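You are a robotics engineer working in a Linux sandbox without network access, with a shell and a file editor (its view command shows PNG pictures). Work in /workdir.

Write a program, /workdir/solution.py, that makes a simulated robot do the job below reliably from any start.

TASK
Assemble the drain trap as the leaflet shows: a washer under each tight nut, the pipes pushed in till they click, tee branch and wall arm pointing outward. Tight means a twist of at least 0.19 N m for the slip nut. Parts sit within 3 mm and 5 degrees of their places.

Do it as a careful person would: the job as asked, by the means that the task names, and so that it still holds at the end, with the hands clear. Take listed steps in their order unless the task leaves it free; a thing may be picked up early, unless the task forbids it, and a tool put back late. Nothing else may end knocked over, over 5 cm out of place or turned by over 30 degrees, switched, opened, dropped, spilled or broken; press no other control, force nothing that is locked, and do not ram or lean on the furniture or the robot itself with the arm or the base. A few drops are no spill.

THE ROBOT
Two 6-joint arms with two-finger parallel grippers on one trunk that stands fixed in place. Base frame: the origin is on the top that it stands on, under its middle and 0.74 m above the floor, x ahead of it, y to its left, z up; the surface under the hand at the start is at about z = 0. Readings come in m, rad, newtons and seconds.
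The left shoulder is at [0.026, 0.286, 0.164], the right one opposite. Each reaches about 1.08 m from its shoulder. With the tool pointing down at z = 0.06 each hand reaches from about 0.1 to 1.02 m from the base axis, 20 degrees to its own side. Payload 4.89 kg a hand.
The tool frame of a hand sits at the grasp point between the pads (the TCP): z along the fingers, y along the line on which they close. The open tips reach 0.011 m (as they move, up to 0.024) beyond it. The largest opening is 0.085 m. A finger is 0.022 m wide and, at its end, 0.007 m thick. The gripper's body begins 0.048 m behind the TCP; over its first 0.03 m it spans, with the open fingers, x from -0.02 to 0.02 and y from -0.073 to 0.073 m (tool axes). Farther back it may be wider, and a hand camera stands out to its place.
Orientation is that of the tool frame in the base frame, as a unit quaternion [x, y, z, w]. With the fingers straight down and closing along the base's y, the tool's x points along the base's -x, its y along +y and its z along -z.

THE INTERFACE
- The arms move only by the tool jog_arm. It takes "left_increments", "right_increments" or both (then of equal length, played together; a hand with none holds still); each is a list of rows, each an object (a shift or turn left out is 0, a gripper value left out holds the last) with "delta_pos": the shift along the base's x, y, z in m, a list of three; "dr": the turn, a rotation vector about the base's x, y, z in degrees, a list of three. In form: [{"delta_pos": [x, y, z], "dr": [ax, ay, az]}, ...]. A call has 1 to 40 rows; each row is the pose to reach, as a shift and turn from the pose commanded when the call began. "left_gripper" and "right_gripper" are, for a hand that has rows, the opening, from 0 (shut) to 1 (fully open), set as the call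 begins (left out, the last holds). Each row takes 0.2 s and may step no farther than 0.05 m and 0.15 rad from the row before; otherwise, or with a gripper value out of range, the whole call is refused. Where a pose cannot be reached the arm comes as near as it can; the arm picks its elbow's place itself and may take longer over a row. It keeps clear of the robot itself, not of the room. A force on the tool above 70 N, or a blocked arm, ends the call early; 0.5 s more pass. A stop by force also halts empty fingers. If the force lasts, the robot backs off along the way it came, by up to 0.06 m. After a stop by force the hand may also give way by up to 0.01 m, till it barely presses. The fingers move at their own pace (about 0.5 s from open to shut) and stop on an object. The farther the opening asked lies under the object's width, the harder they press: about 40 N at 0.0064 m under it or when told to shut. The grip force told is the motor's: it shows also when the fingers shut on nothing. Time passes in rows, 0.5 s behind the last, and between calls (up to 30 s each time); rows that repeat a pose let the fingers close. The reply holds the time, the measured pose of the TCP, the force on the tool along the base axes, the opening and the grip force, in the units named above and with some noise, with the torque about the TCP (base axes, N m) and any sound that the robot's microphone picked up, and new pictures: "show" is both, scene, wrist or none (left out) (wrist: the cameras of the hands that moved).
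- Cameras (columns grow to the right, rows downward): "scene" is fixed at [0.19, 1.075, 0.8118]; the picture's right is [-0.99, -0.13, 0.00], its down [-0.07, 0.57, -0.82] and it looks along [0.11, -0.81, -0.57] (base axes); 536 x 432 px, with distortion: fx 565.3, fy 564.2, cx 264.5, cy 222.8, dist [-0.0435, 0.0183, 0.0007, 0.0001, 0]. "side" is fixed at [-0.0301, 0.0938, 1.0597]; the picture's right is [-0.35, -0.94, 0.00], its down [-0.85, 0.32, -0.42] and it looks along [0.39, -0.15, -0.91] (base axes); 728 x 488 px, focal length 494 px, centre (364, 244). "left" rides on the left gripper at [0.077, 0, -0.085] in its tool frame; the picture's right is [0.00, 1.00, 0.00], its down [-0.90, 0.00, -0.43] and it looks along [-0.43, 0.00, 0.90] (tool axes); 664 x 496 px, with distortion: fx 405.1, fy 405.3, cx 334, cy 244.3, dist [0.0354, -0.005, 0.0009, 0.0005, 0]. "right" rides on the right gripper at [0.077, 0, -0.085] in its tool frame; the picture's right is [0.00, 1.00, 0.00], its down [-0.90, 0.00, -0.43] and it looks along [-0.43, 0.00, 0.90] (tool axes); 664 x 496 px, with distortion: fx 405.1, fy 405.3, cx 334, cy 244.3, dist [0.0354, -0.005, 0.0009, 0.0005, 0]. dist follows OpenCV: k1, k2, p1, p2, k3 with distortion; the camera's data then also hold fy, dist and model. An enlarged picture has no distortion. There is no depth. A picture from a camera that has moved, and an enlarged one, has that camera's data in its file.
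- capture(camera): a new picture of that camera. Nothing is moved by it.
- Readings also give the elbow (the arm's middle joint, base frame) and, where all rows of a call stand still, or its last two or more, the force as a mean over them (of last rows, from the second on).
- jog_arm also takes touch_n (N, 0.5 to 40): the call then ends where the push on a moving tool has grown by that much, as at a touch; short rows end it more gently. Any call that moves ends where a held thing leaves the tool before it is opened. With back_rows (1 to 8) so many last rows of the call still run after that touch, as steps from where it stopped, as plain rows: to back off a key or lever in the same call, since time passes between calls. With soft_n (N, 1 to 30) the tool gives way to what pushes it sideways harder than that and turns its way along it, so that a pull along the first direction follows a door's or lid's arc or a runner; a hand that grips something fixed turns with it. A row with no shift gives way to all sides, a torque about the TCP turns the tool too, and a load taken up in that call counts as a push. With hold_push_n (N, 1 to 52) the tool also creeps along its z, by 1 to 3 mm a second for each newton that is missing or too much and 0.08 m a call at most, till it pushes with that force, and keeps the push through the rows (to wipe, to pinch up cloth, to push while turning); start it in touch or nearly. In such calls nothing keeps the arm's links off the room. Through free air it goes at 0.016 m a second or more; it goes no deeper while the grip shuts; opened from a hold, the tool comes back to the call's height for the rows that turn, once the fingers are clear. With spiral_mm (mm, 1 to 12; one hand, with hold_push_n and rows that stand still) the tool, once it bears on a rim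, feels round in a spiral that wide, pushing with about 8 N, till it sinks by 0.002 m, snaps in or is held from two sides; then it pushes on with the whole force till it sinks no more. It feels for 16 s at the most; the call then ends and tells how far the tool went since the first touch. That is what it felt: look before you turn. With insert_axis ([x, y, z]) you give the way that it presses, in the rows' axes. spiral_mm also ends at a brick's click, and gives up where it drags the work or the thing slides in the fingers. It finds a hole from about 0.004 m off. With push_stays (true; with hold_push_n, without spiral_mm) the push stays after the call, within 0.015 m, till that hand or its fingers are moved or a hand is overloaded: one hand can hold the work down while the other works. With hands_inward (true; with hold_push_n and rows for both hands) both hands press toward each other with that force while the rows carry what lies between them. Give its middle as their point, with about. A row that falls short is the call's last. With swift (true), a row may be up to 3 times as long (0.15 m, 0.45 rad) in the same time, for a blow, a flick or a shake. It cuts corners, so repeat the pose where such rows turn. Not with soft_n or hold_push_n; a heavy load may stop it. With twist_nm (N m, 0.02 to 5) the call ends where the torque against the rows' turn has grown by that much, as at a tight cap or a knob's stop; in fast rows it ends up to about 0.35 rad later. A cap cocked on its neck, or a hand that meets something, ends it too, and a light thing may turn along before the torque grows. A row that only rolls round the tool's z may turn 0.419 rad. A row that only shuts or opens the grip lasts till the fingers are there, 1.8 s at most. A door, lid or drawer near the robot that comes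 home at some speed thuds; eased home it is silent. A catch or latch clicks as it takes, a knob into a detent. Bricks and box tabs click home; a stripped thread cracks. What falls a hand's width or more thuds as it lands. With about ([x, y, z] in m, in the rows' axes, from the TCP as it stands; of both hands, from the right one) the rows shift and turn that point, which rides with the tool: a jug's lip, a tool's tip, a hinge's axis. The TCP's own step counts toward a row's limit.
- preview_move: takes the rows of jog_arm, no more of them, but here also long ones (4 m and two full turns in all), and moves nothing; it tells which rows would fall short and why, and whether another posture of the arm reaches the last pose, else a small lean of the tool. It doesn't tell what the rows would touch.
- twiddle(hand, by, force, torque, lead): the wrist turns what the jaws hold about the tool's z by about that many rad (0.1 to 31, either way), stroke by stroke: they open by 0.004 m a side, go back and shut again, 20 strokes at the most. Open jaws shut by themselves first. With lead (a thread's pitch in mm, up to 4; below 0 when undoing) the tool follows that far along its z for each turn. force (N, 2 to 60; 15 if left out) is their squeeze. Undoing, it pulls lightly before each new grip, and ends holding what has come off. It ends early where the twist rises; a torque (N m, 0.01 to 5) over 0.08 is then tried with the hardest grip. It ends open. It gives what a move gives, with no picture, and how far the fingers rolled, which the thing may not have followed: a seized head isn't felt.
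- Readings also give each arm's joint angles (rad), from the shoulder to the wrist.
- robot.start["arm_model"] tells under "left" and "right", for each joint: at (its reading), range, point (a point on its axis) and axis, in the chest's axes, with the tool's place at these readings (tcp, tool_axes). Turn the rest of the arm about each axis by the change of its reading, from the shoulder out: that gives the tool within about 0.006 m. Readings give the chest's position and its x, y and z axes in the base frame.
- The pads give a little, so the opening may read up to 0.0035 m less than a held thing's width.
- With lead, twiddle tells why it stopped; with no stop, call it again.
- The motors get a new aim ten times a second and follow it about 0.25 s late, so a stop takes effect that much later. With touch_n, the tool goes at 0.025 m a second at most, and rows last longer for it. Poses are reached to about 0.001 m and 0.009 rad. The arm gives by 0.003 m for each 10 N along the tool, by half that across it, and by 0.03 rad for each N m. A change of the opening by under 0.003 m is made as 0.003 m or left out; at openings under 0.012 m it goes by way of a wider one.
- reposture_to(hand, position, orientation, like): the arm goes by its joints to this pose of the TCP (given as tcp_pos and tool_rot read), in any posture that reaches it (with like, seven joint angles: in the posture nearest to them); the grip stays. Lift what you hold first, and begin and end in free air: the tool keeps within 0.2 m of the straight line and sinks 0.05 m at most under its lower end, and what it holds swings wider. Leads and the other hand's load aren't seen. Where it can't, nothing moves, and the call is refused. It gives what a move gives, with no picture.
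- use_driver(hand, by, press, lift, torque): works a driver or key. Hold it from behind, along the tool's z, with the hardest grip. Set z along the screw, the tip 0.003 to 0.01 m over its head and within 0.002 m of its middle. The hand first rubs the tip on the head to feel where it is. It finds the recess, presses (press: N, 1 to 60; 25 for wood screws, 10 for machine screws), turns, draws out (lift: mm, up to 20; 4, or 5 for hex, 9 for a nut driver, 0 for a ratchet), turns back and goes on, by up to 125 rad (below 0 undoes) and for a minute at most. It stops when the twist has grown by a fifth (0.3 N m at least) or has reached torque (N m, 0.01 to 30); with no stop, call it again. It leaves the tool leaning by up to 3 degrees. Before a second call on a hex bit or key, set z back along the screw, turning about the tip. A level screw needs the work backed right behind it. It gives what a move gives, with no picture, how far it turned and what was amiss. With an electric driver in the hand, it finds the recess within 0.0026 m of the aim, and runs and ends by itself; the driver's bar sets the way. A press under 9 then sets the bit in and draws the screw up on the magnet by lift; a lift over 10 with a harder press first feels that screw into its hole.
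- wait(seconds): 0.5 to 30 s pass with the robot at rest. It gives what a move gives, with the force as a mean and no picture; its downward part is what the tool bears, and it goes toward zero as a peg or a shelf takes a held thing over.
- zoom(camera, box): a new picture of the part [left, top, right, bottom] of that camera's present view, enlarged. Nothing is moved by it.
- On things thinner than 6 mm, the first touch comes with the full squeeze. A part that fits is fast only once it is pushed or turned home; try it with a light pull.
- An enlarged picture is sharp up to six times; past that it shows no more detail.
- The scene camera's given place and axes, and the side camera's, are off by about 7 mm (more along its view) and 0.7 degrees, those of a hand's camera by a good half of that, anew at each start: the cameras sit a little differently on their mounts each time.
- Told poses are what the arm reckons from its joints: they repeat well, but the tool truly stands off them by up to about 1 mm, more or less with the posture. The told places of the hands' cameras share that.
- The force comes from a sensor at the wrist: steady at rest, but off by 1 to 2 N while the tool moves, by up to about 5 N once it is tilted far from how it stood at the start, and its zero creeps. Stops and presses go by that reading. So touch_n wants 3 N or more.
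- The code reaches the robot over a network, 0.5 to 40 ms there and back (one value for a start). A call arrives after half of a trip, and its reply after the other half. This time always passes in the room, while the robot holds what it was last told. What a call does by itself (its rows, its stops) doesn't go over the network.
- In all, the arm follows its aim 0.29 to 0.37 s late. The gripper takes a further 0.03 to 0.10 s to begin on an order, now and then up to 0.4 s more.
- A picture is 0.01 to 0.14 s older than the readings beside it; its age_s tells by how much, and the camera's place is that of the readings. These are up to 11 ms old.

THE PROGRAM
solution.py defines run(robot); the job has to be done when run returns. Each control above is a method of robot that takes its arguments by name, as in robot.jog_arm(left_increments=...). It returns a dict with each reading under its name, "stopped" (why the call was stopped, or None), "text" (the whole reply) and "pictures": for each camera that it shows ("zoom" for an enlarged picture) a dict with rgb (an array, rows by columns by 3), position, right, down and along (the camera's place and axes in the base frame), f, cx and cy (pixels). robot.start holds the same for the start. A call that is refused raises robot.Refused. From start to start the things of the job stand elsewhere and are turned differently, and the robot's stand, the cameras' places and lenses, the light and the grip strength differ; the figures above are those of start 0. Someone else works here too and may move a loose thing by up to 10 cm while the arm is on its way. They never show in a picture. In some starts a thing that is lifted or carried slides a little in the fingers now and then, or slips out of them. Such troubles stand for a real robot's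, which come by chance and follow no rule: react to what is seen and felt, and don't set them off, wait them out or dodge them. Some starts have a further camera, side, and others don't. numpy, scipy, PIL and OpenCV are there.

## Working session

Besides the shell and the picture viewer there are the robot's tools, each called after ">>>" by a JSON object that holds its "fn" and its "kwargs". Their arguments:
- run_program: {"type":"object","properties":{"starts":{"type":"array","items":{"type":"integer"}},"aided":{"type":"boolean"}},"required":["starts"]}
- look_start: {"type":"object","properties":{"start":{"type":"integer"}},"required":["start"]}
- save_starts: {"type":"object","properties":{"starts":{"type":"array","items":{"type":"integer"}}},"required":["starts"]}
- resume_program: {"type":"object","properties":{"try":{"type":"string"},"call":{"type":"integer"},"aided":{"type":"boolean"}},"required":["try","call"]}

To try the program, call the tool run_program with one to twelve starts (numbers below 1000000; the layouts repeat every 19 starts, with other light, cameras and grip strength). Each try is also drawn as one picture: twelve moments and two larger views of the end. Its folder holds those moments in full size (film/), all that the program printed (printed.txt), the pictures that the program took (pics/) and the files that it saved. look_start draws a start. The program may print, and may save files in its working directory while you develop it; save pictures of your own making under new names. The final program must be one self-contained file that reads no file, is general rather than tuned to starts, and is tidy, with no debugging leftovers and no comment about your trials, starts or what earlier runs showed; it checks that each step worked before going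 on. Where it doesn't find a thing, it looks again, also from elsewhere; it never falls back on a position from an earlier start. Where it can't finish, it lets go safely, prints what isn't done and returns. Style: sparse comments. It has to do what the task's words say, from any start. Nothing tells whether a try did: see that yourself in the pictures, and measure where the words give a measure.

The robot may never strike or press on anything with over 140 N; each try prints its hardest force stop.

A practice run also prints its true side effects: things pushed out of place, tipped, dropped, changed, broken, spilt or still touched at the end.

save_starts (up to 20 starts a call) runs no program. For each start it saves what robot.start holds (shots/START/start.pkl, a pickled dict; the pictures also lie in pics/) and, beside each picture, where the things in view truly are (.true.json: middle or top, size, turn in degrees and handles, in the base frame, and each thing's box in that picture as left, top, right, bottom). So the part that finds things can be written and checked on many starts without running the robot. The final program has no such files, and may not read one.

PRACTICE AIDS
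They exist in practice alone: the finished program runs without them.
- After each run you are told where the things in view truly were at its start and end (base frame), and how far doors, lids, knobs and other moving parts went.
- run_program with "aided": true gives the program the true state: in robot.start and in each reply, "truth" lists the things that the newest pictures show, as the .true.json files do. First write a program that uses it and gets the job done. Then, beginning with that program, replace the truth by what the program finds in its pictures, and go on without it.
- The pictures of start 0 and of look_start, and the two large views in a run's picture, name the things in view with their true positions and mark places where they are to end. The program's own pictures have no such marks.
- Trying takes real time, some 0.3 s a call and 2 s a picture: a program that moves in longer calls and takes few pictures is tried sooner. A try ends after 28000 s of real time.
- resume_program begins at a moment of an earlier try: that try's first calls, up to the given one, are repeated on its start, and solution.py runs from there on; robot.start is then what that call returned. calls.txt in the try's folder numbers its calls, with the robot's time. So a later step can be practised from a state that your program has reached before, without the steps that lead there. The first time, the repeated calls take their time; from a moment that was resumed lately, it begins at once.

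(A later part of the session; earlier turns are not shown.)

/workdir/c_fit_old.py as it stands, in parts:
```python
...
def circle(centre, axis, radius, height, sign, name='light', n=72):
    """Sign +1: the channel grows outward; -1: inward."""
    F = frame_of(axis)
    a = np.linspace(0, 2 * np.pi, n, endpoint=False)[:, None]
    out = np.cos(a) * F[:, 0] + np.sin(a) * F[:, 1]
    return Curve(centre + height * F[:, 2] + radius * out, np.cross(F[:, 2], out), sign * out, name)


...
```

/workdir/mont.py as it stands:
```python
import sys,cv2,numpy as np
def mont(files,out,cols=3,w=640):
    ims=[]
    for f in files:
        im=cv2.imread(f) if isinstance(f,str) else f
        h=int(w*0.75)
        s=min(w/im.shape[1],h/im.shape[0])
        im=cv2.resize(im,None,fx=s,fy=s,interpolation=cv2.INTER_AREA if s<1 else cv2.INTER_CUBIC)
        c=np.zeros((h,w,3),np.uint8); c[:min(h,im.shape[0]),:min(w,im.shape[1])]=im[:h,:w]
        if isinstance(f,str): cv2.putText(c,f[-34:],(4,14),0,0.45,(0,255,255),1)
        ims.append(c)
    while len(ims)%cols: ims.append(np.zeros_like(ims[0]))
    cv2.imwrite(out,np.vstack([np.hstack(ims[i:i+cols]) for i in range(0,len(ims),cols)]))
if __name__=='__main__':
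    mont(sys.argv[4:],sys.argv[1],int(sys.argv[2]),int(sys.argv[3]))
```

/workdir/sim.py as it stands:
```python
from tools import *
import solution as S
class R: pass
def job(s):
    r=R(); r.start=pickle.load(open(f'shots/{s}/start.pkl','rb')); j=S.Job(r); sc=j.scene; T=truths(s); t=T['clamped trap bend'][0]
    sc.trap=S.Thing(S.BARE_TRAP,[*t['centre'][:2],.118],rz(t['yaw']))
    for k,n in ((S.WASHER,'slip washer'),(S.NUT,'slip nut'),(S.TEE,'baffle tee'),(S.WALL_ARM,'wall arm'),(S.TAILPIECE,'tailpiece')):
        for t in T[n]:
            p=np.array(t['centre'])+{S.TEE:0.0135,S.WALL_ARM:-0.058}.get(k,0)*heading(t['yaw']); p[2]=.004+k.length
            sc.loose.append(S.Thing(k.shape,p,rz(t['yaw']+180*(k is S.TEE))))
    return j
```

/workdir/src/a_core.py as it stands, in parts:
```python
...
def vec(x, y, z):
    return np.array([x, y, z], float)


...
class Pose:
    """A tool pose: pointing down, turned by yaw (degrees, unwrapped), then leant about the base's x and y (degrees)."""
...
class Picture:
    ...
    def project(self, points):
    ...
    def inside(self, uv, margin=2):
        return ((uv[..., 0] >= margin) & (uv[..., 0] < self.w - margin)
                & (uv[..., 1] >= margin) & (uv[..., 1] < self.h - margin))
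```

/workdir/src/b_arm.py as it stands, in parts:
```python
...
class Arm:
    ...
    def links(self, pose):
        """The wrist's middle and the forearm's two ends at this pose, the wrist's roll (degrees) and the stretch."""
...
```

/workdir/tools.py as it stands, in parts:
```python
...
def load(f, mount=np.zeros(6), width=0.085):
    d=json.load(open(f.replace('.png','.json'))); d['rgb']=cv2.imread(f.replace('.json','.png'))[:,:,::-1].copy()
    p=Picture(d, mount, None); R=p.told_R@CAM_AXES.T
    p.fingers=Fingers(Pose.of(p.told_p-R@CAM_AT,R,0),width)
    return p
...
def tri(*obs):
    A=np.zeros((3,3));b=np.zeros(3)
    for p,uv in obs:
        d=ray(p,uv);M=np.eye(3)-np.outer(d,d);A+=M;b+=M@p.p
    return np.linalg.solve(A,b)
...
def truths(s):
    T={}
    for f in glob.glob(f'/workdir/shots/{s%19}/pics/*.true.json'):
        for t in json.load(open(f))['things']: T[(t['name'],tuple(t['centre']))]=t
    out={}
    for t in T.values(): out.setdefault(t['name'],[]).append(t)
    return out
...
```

>>> {"fn": "run_program", "kwargs": {"starts": [12,13,2,3]}}

```text
start 12: the program ran to its end; ended at 689 s after 325 calls; force stops 0; side effects: none; picture: runs/021_start12/film.png
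truly, at the start (base frame, m): clamped trap bend middle [0.172, -0.064, 0.059], turned 61.0 degrees; slip washer middle [0.181, 0.276, 0.009], turned -91.0 degrees; slip washer middle [0.179, 0.204, 0.009], turned -91.0 degrees; slip washer middle [0.178, 0.132, 0.009], turned -91.0 degrees; slip nut middle [0.191, -0.275, 0.014], turned -84.0 degrees; slip nut middle [0.199, -0.354, 0.014], turned -84.0 degrees; baffle tee middle [0.273, 0.236, 0.059], turned -91.0 degrees; wall arm middle [0.291, -0.332, 0.059], turned -84.0 degrees; slip nut middle [0.208, -0.432, 0.014], turned -84.0 degrees; tailpiece middle [0.271, 0.132, 0.047], turned -91.0 degrees; blue work t-shirt middle [0.477, 0.049, 0.04], its own corners (two of the hem, then the upper outer ends) [[0.36, 0.059, 0.002], [0.488, 0.067, 0.002], [0.377, -0.055, 0.002], [0.404, 0.119, 0.001]], the middle of its top edge [0.611, 0.025, 0.005], 13% lying open; folded work t-shirt middle [0.479, -0.721, 0.037], turned -89.0 degrees; folded work t-shirt middle [0.496, -0.716, 0.017], turned -91.0 degrees; shirt board middle [0.485, -0.717, 0.004], turned -90.0 degrees; drain trap leaflet middle [0.493, -0.334, 0.133], turned -93.0 degrees; slip washer tray middle [0.227, 0.203, 0.015], turned -91.0 degrees
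truly, at the end (base frame, m): clamped trap bend middle [0.171, -0.063, 0.059], turned 60.0 degrees; slip washer middle [0.149, -0.102, 0.206], turned -110.0 degrees; slip washer middle [0.194, -0.023, 0.12], turned -109.0 degrees; slip washer middle [0.149, -0.103, 0.12], turned -91.0 degrees; slip nut middle [0.148, -0.103, 0.117], turned -78.0 degrees; slip nut middle [0.194, -0.023, 0.117], turned -13.0 degrees; baffle tee middle [0.142, -0.114, 0.149], turned 60.0 degrees; wall arm middle [0.222, 0.028, 0.149], turned 61.0 degrees; slip nut middle [0.148, -0.103, 0.203], turned -157.0 degrees; tailpiece middle [0.148, -0.103, 0.223], turned -82.0 degrees; slip washer tray middle [0.227, 0.203, 0.015], turned -91.0 degrees; grinding chamber leaflet middle [0.579, -0.165, 0.813], turned -90.0 degrees; blue work t-shirt middle [0.477, 0.049, 0.04], its own corners (two of the hem, then the upper outer ends) [[0.36, 0.059, 0.002], [0.488, 0.067, 0.002], [0.377, -0.055, 0.002], [0.404, 0.119, 0.001]], the middle of its top edge [0.611, 0.025, 0.005], 13% lying open
.1  89.9] y0.1 t0.0 s0.92
 at grasp [272.4 223.5  95.8] y-60.3 l[ 0.1 -0.1] part [272.7 223.   89.8] y0.1 t0.0 s0.93
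 closed [272.4 223.5  96. ] y-60.3 l[ 0.1 -0.1] 43.2 [-0.2  0.3  1.8] 30.7
 seat [ 176.2 -151.   326.5] y-60.3 l[ 0.1 -0.1] [ 148.8 -101.2  204.3] y0.0 t0.0 s0.71 change [ 1.2 -0.  -0.5]
 held [ 176.4 -151.3  320.5] y0.1 t0.2 s0.95 change [ 0.2  0.  -0.2]
 held [ 149.1 -101.6  308.3] y0.1 t0.2 s0.94 change [-0.5  0.   0.1]
  gap [-0.1 -0.2  2.9] [-0.   0.1  0.7] False
  push [ 147.9 -100.6  273.1] [-0.   0.5  1.6]
  push [ 147.9 -100.7  273. ] [-0.2  0.9  5.9]
  push [ 148.  -100.9  273. ] [-0.3  1.2  8.4]
  push [ 148.4 -101.5  272.8] [-0.3  0.8 12.2]
  push [ 148.5 -100.7  271.9] [-1.   0.6 12.5]
  push [ 148.5 -101.2  271.8] [-0.8  1.9 14.9]
  push [ 148.6 -101.   271.7] [-0.8  0.9 18.4]
  ! t679 snap |  [ 147.9 -101.2  270.6] y-59.9 l[-0.5 -0.1]
  push [ 147.9 -101.2  270.6] [-2.1  0.1 18.7]
 placed [ 148.2 -101.4  266.2] y0.4 t0.2 s0.85 off [-0.6 -0.2  1. ]
END 0

start 13: the program ran to its end; ended at 661 s after 297 calls; force stops 0; side effects: none; picture: runs/021_start13/film.png
truly, at the start (base frame, m): clamped trap bend middle [0.217, -0.081, 0.059], turned -13.0 degrees; slip washer middle [0.202, 0.278, 0.009], turned -87.0 degrees; slip washer middle [0.207, 0.206, 0.009], turned -87.0 degrees; slip washer middle [0.211, 0.134, 0.009], turned -87.0 degrees; slip nut middle [0.196, -0.271, 0.014], turned -86.0 degrees; slip nut middle [0.202, -0.35, 0.014], turned -86.0 degrees; baffle tee middle [0.297, 0.245, 0.059], turned -87.0 degrees; wall arm middle [0.295, -0.33, 0.059], turned -86.0 degrees; slip nut middle [0.208, -0.428, 0.014], turned -86.0 degrees; tailpiece middle [0.303, 0.141, 0.047], turned -87.0 degrees; blue work t-shirt middle [0.477, 0.049, 0.04], its own corners (two of the hem, then the upper outer ends) [[0.36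, 0.059, 0.002], [0.488, 0.067, 0.002], [0.377, -0.055, 0.002], [0.404, 0.119, 0.001]], the middle of its top edge [0.611, 0.025, 0.005], 13% lying open; folded work t-shirt middle [0.479, -0.721, 0.037], turned -89.0 degrees; folded work t-shirt middle [0.496, -0.716, 0.017], turned -91.0 degrees; shirt board middle [0.485, -0.717, 0.004], turned -90.0 degrees; drain trap leaflet middle [0.493, -0.336, 0.133], turned -85.0 degrees
truly, at the end (base frame, m): clamped trap bend middle [0.217, -0.078, 0.059], turned -14.0 degrees; slip washer middle [0.172, -0.067, 0.206], turned -86.0 degrees; slip washer middle [0.262, -0.089, 0.12], turned -109.0 degrees; slip nut middle [0.172, -0.067, 0.117], turned -81.0 degrees; slip nut middle [0.261, -0.089, 0.117], turned -123.0 degrees; baffle tee middle [0.159, -0.064, 0.149], turned -14.0 degrees; wall arm middle [0.318, -0.103, 0.149], turned -14.0 degrees; slip nut middle [0.172, -0.067, 0.203], turned -159.0 degrees; tailpiece middle [0.172, -0.067, 0.223], turned -83.0 degrees; slip washer tray middle [0.254, 0.209, 0.015], turned -87.0 degrees; grinding chamber leaflet middle [0.579, -0.165, 0.813], turned -90.0 degrees; blue work t-shirt middle [0.477, 0.049, 0.04], its own corners (two of the hem, then the upper outer ends) [[0.36, 0.059, 0.002], [0.488, 0.067, 0.002], [0.377, -0.055, 0.002], [0.404, 0.119, 0.001]], the middle of its top edge [0.611, 0.025, 0.005], 13% lying open
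ce t612 real 354
take tailpiece [304.1 142.3 156.2] y-60.3 l[0.1 0.1] part [304.1 142.6  89.3] y-0.0 t0.0 s0.96
 at grasp [304.  142.8  94.8] y-60.3 l[0.1 0.1] part [304.1 142.4  89.2] y-0.0 t0.0 s0.96
 closed [303.9 142.7  95. ] y-59.8 l[0.1 0.1] 41.2 [-0.5  0.8  0.2] 32.4
 seat [ 201.1 -116.3  325.8] y-59.8 l[0.1 0.1] [173.  -65.7 203.7] y0.0 t0.0 s0.79 change [ 0.2  0.9 -0.4]
 held [ 202.3 -115.9  319.9] y-0.0 t0.6 s0.93 change [0.1 1.2 0.1]
 held [172.8 -65.8 307.6] y0.1 t0.1 s0.94 change [-0.2 -0.1 -0. ]
  gap [ 0.1 -0.4  2.7] [-0.5  0.3 -0.4] False
  push [171.7 -66.3 272.6] [-0.2  0.6  0.7]
  push [171.8 -66.4 272.5] [-0.4  0.9  4.8]
  push [171.8 -66.5 272.5] [-0.5  1.2  7.2]
  push [171.9 -66.4 272.4] [-0.9  1.  11.8]
  push [172.  -66.7 272.3] [-0.8  1.6 14.2]
  push [172.2 -66.4 272.3] [-1.3  0.8 16.4]
  ! t651 snap |  [171.7 -66.3 271. ] y-60.3 l[ 0.2 -0.8]
  push [171.7 -66.3 271. ] [-2.7  2.7 19.1]
 placed [172.6 -65.4 265.7] y-0.1 t0.1 s0.93 off [-0.4  0.3  1. ]
END 0

start 2: the program ran to its end; ended at 10 s after 6 calls; force stops 0; side effects: none; picture: runs/021_start2/film.png
truly, at the start (base frame, m): clamped trap bend middle [0.252, -0.009, 0.059], turned 80.0 degrees; slip washer middle [0.231, 0.332, 0.009], turned -80.0 degrees; slip washer middle [0.243, 0.261, 0.009], turned -80.0 degrees; slip washer middle [0.255, 0.19, 0.009], turned -80.0 degrees; slip nut middle [0.242, -0.247, 0.014], turned -88.0 degrees; slip nut middle [0.244, -0.325, 0.014], turned -88.0 degrees; baffle tee middle [0.329, 0.31, 0.059], turned -80.0 degrees; wall arm middle [0.338, -0.31, 0.059], turned -88.0 degrees; slip nut middle [0.247, -0.404, 0.014], turned -88.0 degrees; tailpiece middle [0.346, 0.207, 0.047], turned -80.0 degrees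; drain trap leaflet middle [0.512, -0.265, 0.133], turned -90.0 degrees; blue work t-shirt middle [0.527, 0.098, 0.04], its own corners (two of the hem, then the upper outer ends) [[0.41, 0.108, 0.002], [0.538, 0.117, 0.002], [0.426, -0.006, 0.002], [0.454, 0.169, 0.001]], the middle of its top edge [0.661, 0.074, 0.005], 13% lying open; slip nut tray middle [0.288, -0.324, 0.038], turned -88.0 degrees; slip washer tray middle [0.29, 0.269, 0.015], turned -80.0 degrees; grinding chamber leaflet middle [0.629, -0.115, 0.813], turned -90.0 degrees
truly, at the end (base frame, m): clamped trap bend middle [0.252, -0.009, 0.059], turned 80.0 degrees; slip washer middle [0.231, 0.332, 0.009], turned -80.0 degrees; slip washer middle [0.243, 0.261, 0.009], turned -80.0 degrees; slip washer middle [0.255, 0.19, 0.009], turned -80.0 degrees; slip nut middle [0.242, -0.247, 0.014], turned -88.0 degrees; slip nut middle [0.244, -0.325, 0.014], turned -88.0 degrees; baffle tee middle [0.329, 0.31, 0.059], turned -80.0 degrees; wall arm middle [0.338, -0.31, 0.059], turned -88.0 degrees; slip nut middle [0.247, -0.404, 0.014], turned -88.0 degrees; tailpiece middle [0.346, 0.207, 0.047], turned -80.0 degrees; drain trap leaflet middle [0.512, -0.265, 0.133], turned -90.0 degrees; slip washer tray middle [0.29, 0.269, 0.015], turned -80.0 degrees; slip nut tray middle [0.288, -0.324, 0.038], turned -88.0 degrees; blue work t-shirt middle [0.527, 0.098, 0.04], its own corners (two of the hem, then the upper outer ends) [[0.41, 0.108, 0.002], [0.538, 0.117, 0.002], [0.426, -0.006, 0.002], [0.454, 0.169, 0.001]], the middle of its top edge [0.661, 0.074, 0.005], 13% lying open
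  ! t7 None | stopped in row 6 (right hand): the arm was blocked (forearm on something outside); the commanded pose is now the measured one [ 323.9 -194.2  325.7] y-0.5 l[-0.5 -0.1]
Stopped because the arm was stopped on its way. Not done: finding the trap, washer on A, nut on A, washer on B, nut on B, tee, room for the wall arm, wall arm, washer on the tee, nut on the tee, tailpiece.
END 11

start 3: the program ran to its end; ended at 11 s after 6 calls; force stops 0; side effects: none; picture: runs/021_start3/film.png
truly, at the start (base frame, m): clamped trap bend middle [0.264, -0.029, 0.059], turned -13.0 degrees; slip washer middle [0.231, 0.33, 0.009], turned -90.0 degrees; slip washer middle [0.231, 0.258, 0.009], turned -90.0 degrees; slip washer middle [0.23, 0.186, 0.009], turned -90.0 degrees; slip nut middle [0.244, -0.223, 0.014], turned -101.0 degrees; slip nut middle [0.229, -0.301, 0.014], turned -101.0 degrees; baffle tee middle [0.324, 0.291, 0.059], turned -90.0 degrees; wall arm middle [0.323, -0.307, 0.059], turned -101.0 degrees; slip nut middle [0.213, -0.378, 0.014], turned -101.0 degrees; tailpiece middle [0.323, 0.187, 0.047], turned -90.0 degrees; blue work t-shirt middle [0.527, 0.099, 0.04], its own corners (two of the hem, then the upper outer ends) [[0.41, 0.109, 0.002], [0.538, 0.117, 0.002], [0.426, -0.005, 0.002], [0.454, 0.169, 0.001]], the middle of its top edge [0.661, 0.075, 0.005], 13% lying open; drain trap leaflet middle [0.539, -0.289, 0.133], turned -93.0 degrees; slip washer tray middle [0.279, 0.257, 0.015], turned -90.0 degrees; folded work t-shirt middle [0.529, -0.671, 0.037], turned -89.0 degrees; folded work t-shirt middle [0.546, -0.666, 0.017], turned -91.0 degrees; slip nut tray middle [0.272, -0.309, 0.038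], turned -101.0 degrees
truly, at the end (base frame, m): clamped trap bend middle [0.264, -0.029, 0.059], turned -13.0 degrees; slip washer middle [0.231, 0.33, 0.009], turned -90.0 degrees; slip washer middle [0.231, 0.258, 0.009], turned -90.0 degrees; slip washer middle [0.23, 0.186, 0.009], turned -90.0 degrees; slip nut middle [0.244, -0.223, 0.014], turned -101.0 degrees; slip nut middle [0.229, -0.301, 0.014], turned -101.0 degrees; baffle tee middle [0.324, 0.291, 0.059], turned -90.0 degrees; wall arm middle [0.323, -0.307, 0.059], turned -101.0 degrees; slip nut middle [0.213, -0.378, 0.014], turned -101.0 degrees; tailpiece middle [0.323, 0.187, 0.047], turned -90.0 degrees; slip washer tray middle [0.279, 0.257, 0.015], turned -90.0 degrees; drain trap leaflet middle [0.539, -0.289, 0.133], turned -93.0 degrees; slip nut tray middle [0.272, -0.309, 0.038], turned -101.0 degrees; blue work t-shirt middle [0.527, 0.099, 0.04], its own corners (two of the hem, then the upper outer ends) [[0.41, 0.109, 0.002], [0.538, 0.117, 0.002], [0.426, -0.005, 0.002], [0.454, 0.169, 0.001]], the middle of its top edge [0.661, 0.075, 0.005], 13% lying open
  ! t8 None | stopped in row 6 (right hand): the arm was blocked (forearm on something outside); the commanded pose is now the measured one [ 323.7 -194.6  325.8] y-0.5 l[-0.5 -0.2]
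Stopped because the arm was stopped on its way. Not done: finding the trap, washer on A, nut on A, washer on B, nut on B, tee, room for the wall arm, wall arm, washer on the tee, nut on the tee, tailpiece.
END 11
```

```bash
cd /workdir && ls runs/021_start2 runs/021_start2/film; cat runs/021_start2/calls.txt | cut -c1-200; python3 mont.py m1.png 2 800 shots/2/pics/000_scene.png shots/3/pics/000_scene.png $(ls runs/021_start2/film/*.png | tail -2)
```

```text
runs/021_start2:
calls.txt
film
film.png
pics
printed.txt
solution.py

runs/021_start2/film:
00_0s.png
01_0s.png
02_0s.png
03_7s.png
04_7s.png
05_7s.png
06_7s.png
07_7s.png
08_7s.png
09_10s.png
10_10s.png
11_10s.png
1 2.7 s jog_arm
2 4.9 s jog_arm
3 6.6 s jog_arm
4 7.8 s jog_arm
5 7.8 s preview_move
6 10.0 s jog_arm
```

View /workdir/m1.png

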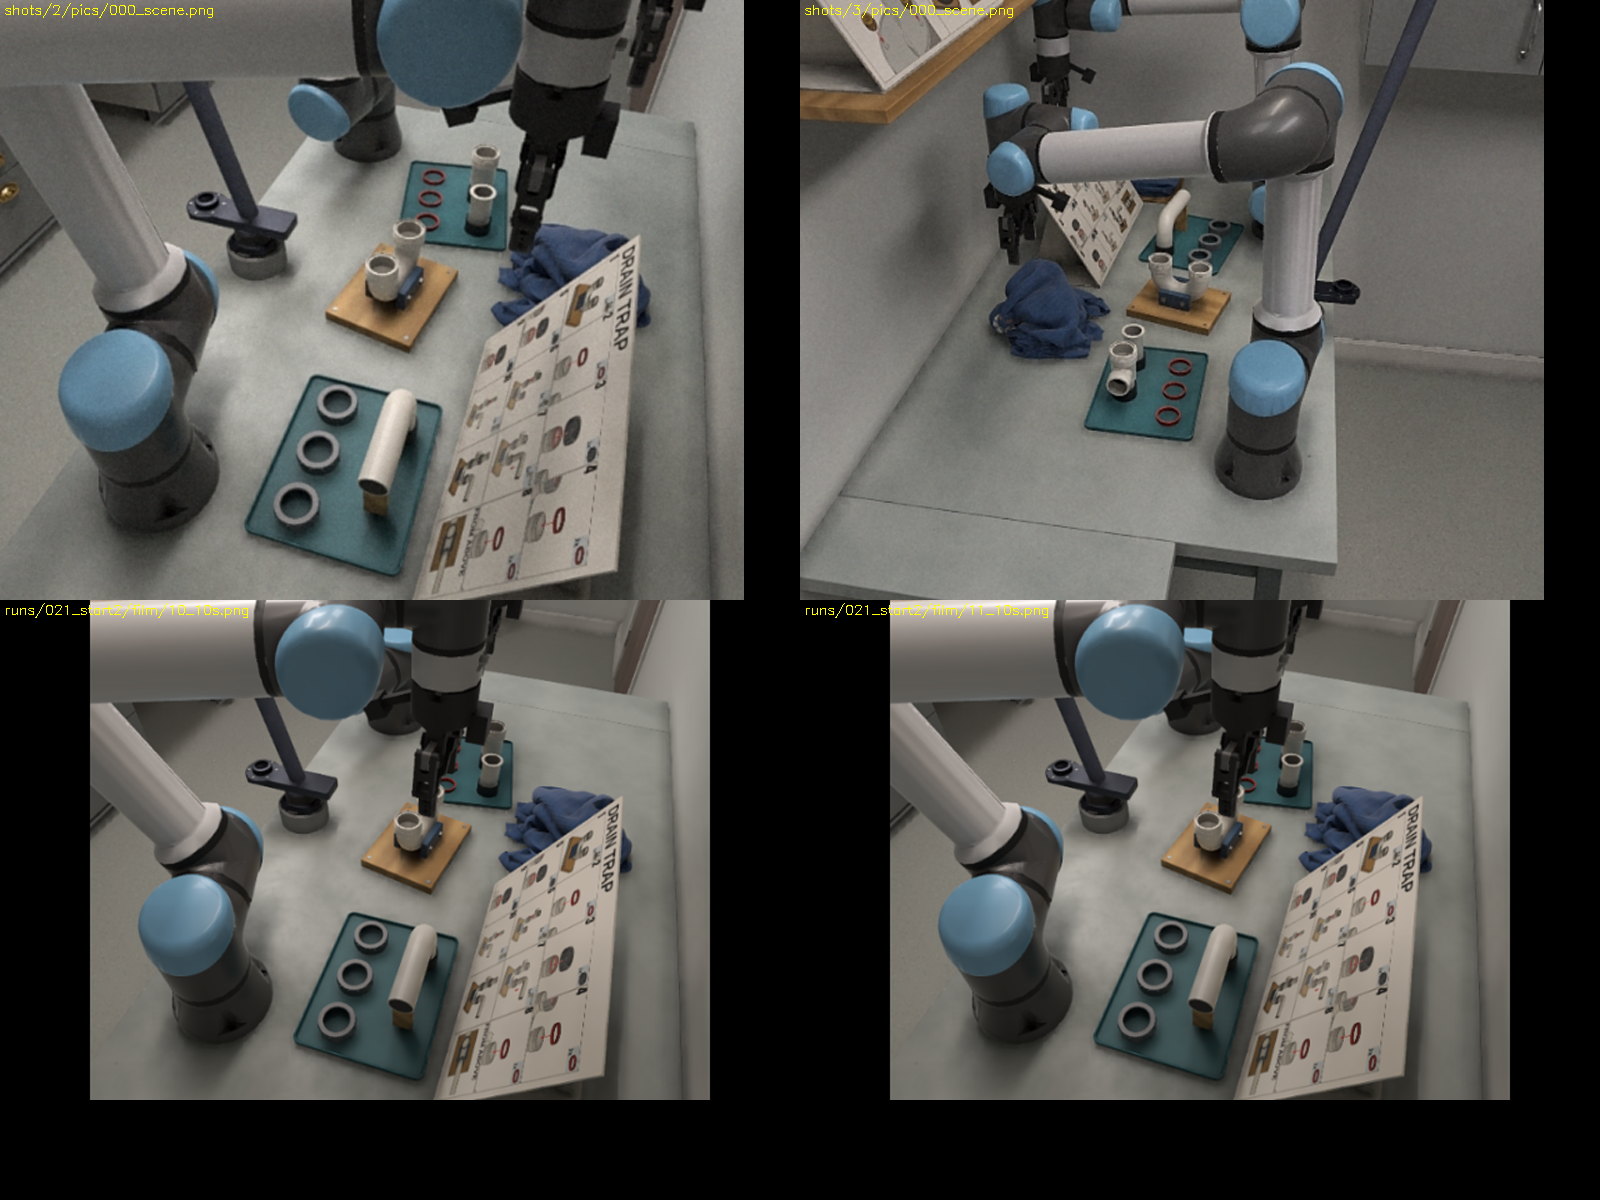

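```bash
cd /workdir && cat > t12.py <<'EOF'
from sim import *
j=job(2)
def L(a,p,yaw=0,lean=(0,0)):
    w,e,el,roll,st=a.links(S.Pose(p,yaw,lean)); print(p,'wrist',w*1e3,'end',e*1e3,'elbow',el*1e3,'st %.3f'%st)
np.set_printoptions(precision=0)
for p in ([0.5916,-0.3869,0.3445],[.36,-.3,.32],[.324,-.194,.326],[.29,-.1,.33],[.26,-.07,.55],[.38,-.3,.34],[.36,-.12,.36],[.27,-.08,.55]): L(j.spare,p)
L(j.spare,[.25,-.05,.78],0,(30,-30))
print()
for p in ([.22,.26,.15],[.18,.276,.15],[.18,.276,.03],[.3,.2,.31],[.29,.25,.3],[.25,0,.33]): L(j.arm,p)
EOF
python3 t12.py; grep -h "  ! " runs/0[12]*/printed.txt | grep -v snap | cut -c1-220; python3 mont.py m1.png 3 560 $(ls shots/{0,1,5,6,7,8,9,10,11,14,15,16}/pics/000_scene.png)
```

```text
[0.5916, -0.3869, 0.3445] wrist [ 592. -387.  586.] end [ 468. -499.  586.] elbow [  83. -425.  588.] st 0.593
[0.36, -0.3, 0.32] wrist [ 360. -300.  562.] end [ 254. -429.  562.] elbow [-137. -411.  540.] st 0.443
[0.324, -0.194, 0.326] wrist [ 324. -194.  568.] end [ 270. -352.  568.] elbow [-103. -473.  553.] st 0.460
[0.29, -0.1, 0.33] wrist [ 290. -100.  572.] end [ 283. -267.  572.] elbow [ -40. -489.  571.] st 0.490
[0.26, -0.07, 0.55] wrist [260. -70. 792.] end [ 272. -237.  792.] elbow [  20. -455.  586.] st 0.688
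[0.38, -0.3, 0.34] wrist [ 380. -300.  582.] end [ 274. -429.  582.] elbow [-116. -412.  551.] st 0.470
[0.36, -0.12, 0.36] wrist [ 360. -120.  602.] end [ 331. -285.  602.] elbow [ -19. -460.  580.] st 0.532
[0.27, -0.08, 0.55] wrist [270. -80. 792.] end [ 276. -247.  792.] elbow [  16. -455.  585.] st 0.686
[0.25, -0.05, 0.78] wrist [ 135. -165.  959.] end [ 173. -314.  891.] elbow [  -1. -478.  581.] st 0.744

[0.22, 0.26, 0.15] wrist [220. 260. 392.] end [141. 408. 392.] elbow [-240.  466.  461.] st 0.242
[0.18, 0.276, 0.15] wrist [180. 276. 392.] end [ 91. 417. 392.] elbow [-300.  448.  388.] st 0.230
[0.18, 0.276, 0.03] wrist [180. 276. 272.] end [ 91. 417. 272.] elbow [-262.  445.  440.] st 0.112
[0.3, 0.2, 0.31] wrist [300. 200. 552.] end [247. 359. 552.] elbow [-125.  481.  541.] st 0.435
[0.29, 0.25, 0.3] wrist [290. 250. 542.] end [211. 397. 542.] elbow [-176.  455.  516.] st 0.408
[0.25, 0, 0.33] wrist [250.   0. 572.] end [285. 164. 572.] elbow [ 27. 458. 586.] st 0.532
  !  | stopped in row 8 (left hand): the force on the tool changed by as much as was asked; the commanded pose now li
  !  | stopped in row 5 (left hand): the force on the tool changed by as much as was asked; the commanded pose now li
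  !  | the twist at the wrist rose to the torque asked for
  !  | stopped in row 10 (left hand): the force on the tool changed by as much as was asked; the commanded pose now l
  !  | stopped in row 5 (left hand): the force on the tool changed by as much as was asked; the commanded pose now li
  !  | the twist at the wrist rose to the torque asked for
  !  | stopped in row 4 (left hand): the force on the tool changed by as much as was asked; the commanded pose now li
  !  | the twist at the wrist rose to the torque asked for
  ! t304 None | stopped in row 6 (left hand): the arm was blocked (forearm on something outside); the commanded pose is now the measured one [ 336.2 -219.9  354. ] y-0.1 l[ 0.1 14.9]
  ! t7 None | stopped in row 6 (right hand): the arm was blocked (forearm on something outside); the commanded pose is now the measured one [ 323.9 -194.2  325.7] y-0.5 l[-0.5 -0.1]
  ! t8 None | stopped in row 6 (right hand): the arm was blocked (forearm on something outside); the commanded pose is now the measured one [ 323.7 -194.6  325.8] y-0.5 l[-0.5 -0.2]
```

View /workdir/m1.png

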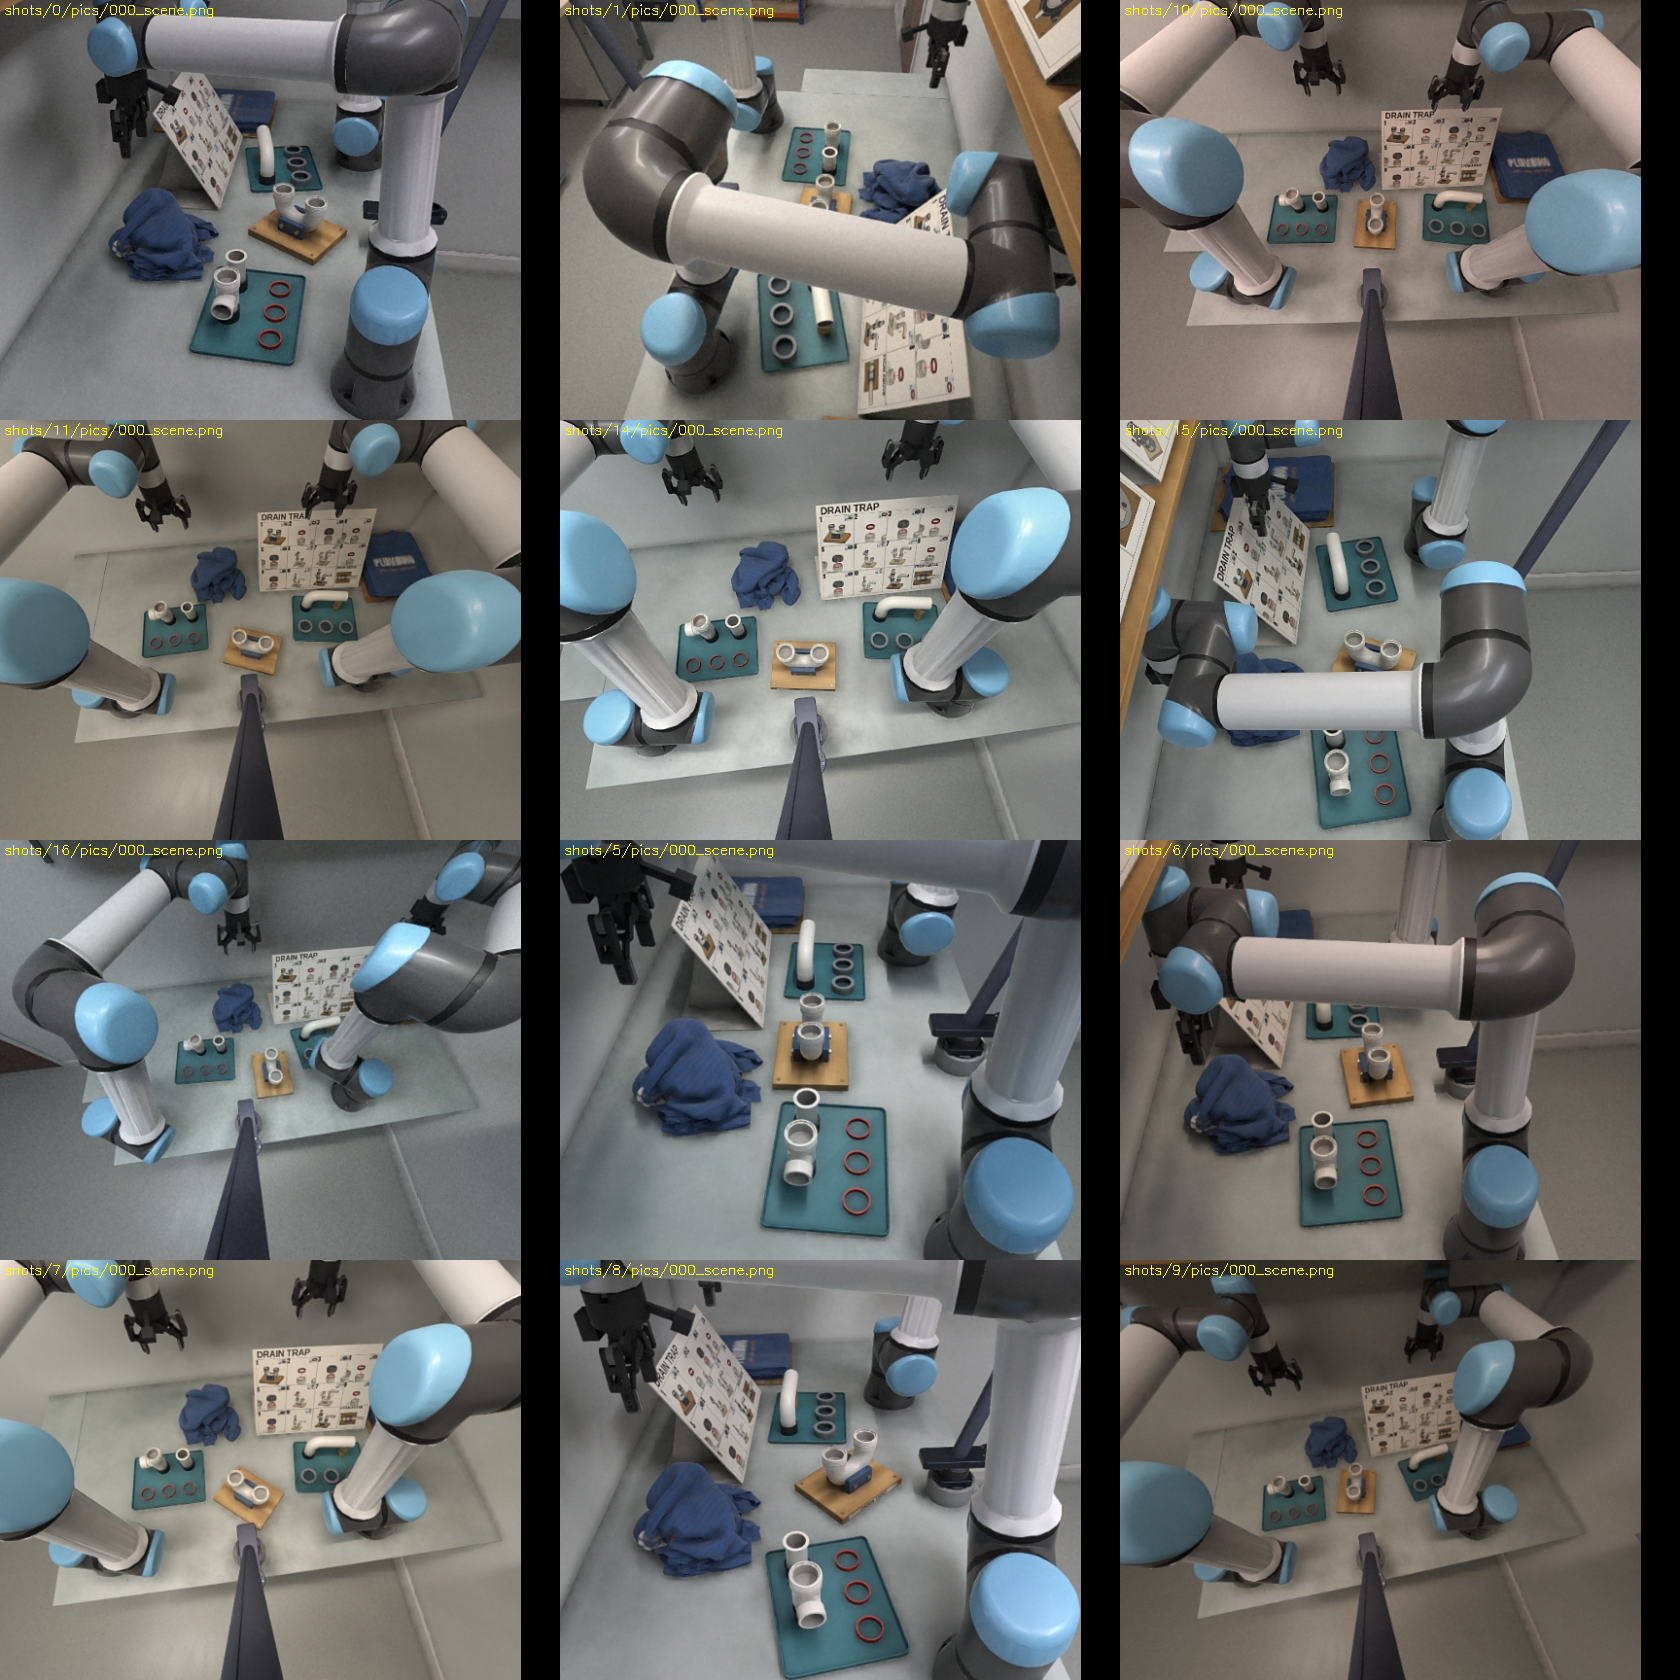

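```bash
cd /workdir && python3 - <<'EOF'
from tools import *
ims=[]
for f in ('shots/3/pics/000_scene.png','shots/12/pics/000_side.png'):
    p=load(f); print(f,p.w,p.h,p.p)
    im=p.rgb[:,:,::-1].copy()
    for z,c in ((0.55,(0,0,255)),(0.6,(0,255,0))):
      for y in (-0.5,-0.6):
        for x in (-0.1,-0.2,-0.3):
            uv=p.project(vec(x,y,z)); cv2.circle(im,tuple(int(v) for v in uv),2,c,-1)
    ims.append(im)
mont(ims,'m1.png',2,900)
for s in range(19):
    for f in glob.glob(f'shots/{s}/pics/000_s*e.png'):
        p=load(f)
        if p.inside(p.project(vec(-.2,-.6,.6))) and (vec(-.2,-.6,.6)-p.p)@p.R[:,2]>0: print(f,p.p,p.project(vec(-.2,-.6,.6)))
EOF
```

```text
shots/3/pics/000_scene.png 536 432 [0.07 1.37 1.  ]
shots/12/pics/000_side.png 728 488 [0.52 1.04 0.54]
shots/13/pics/000_side.png [-0.56  0.78  1.37] [659.33  66.61]
shots/17/pics/000_scene.png [-0.52  0.91  1.28] [522.84  55.31]
shots/18/pics/000_side.png [-0.11  1.51  0.59] [574.18  42.21]
```

View /workdir/m1.png

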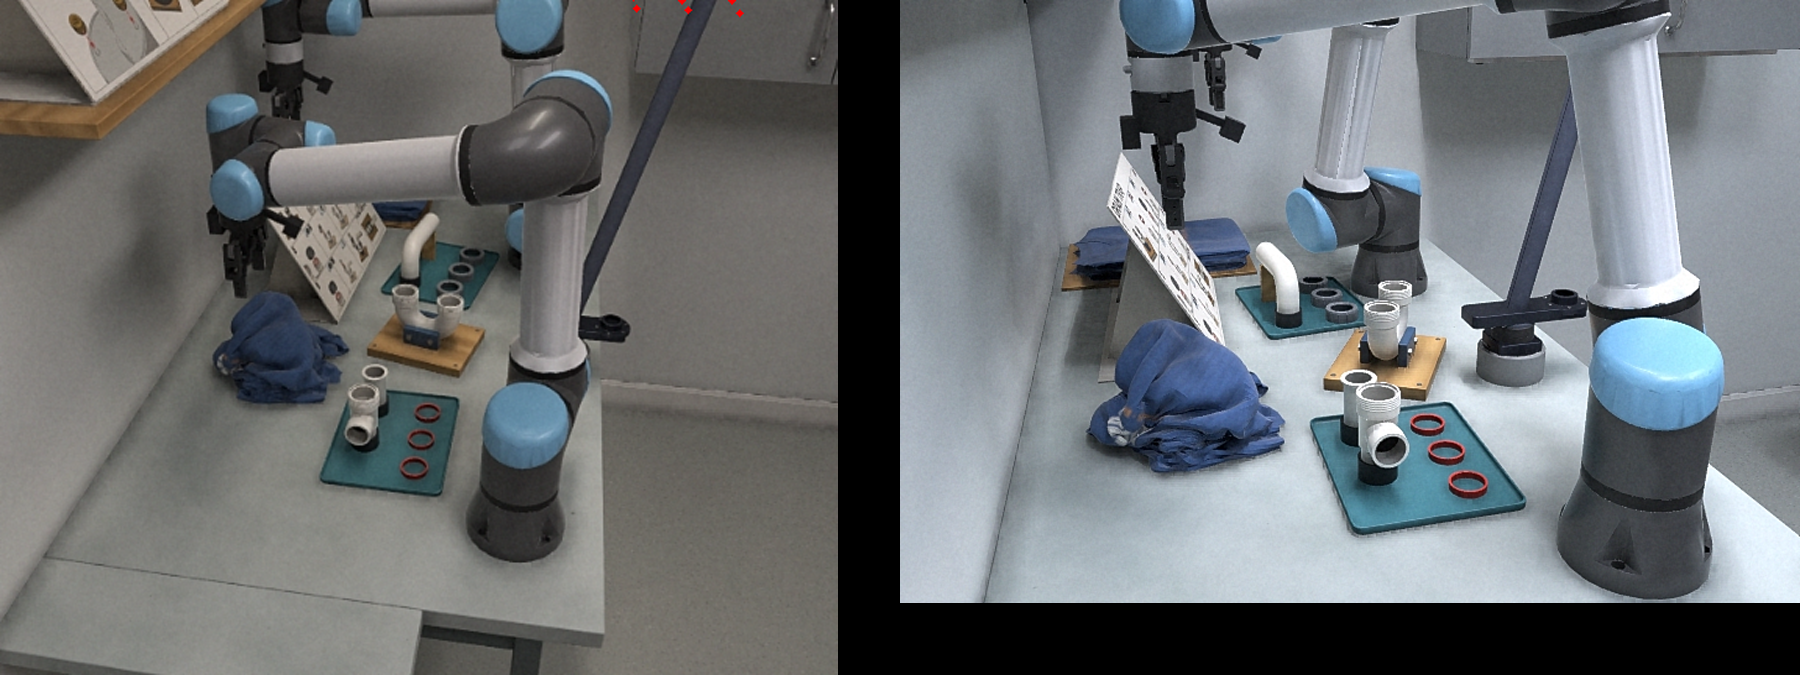

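```bash
cd /workdir && python3 - <<'EOF'
from tools import *
a=load('shots/3/pics/000_scene.png'); b=load('shots/12/pics/000_side.png'); b.p=b.p+vec(.05,.05,0)
np.set_printoptions(precision=3)
print(tri((a,(407,46)),(b,(460,50))))
for s in range(19):
    T=truths(s); print(s, [t['centre'] for t in T.get('blue work t-shirt',[])], [t['centre'][:2]+[t['yaw']] for t in T.get('drain trap leaflet',[])], [t['centre'] for t in T.get('shirt board',[])])
EOF
```

```text
[-0.122 -0.568  0.402]
0 [[0.527, 0.099, 0.04]] [[0.525, -0.3, -90.0]] [[0.535, -0.667, 0.004]]
1 [[0.527, 0.099, 0.04]] [[0.52, -0.297, -92.0]] []
2 [[0.527, 0.098, 0.04]] [[0.512, -0.265, -90.0]] []
3 [[0.527, 0.099, 0.04]] [[0.539, -0.289, -93.0]] []
4 [[0.477, 0.048, 0.04]] [[0.484, -0.338, -92.0]] []
5 [[0.527, 0.098, 0.04]] [[0.523, -0.295, -88.0]] []
6 [[0.527, 0.049, 0.04]] [[0.516, -0.32, -96.0]] [[0.535, -0.717, 0.004]]
7 [[0.527, 0.098, 0.04]] [[0.512, -0.293, -93.0]] []
8 [[0.527, 0.098, 0.04]] [[0.542, -0.262, -92.0]] []
9 [[0.527, 0.098, 0.04]] [[0.53, -0.289, -88.0]] [[0.535, -0.667, 0.004]]
10 [[0.527, 0.098, 0.04]] [[0.52, -0.254, -88.0]] []
11 [[0.527, 0.098, 0.04]] [[0.531, -0.291, -92.0]] []
12 [[0.477, 0.049, 0.04]] [[0.493, -0.334, -93.0]] [[0.485, -0.717, 0.004]]
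13 [[0.477, 0.049, 0.04]] [[0.493, -0.336, -85.0]] [[0.485, -0.717, 0.004]]
14 [[0.527, 0.099, 0.04]] [[0.515, -0.3, -90.0]] []
15 [[0.527, 0.098, 0.04]] [[0.524, -0.29, -93.0]] []
16 [[0.527, -0.001, 0.04]] [[0.526, -0.385, -90.0]] [[0.535, -0.767, 0.004]]
17 [[0.527, 0.098, 0.04]] [[0.514, -0.271, -89.0]] []
18 [[0.527, 0.098, 0.04]] [[0.536, -0.263, -100.0]] []
```

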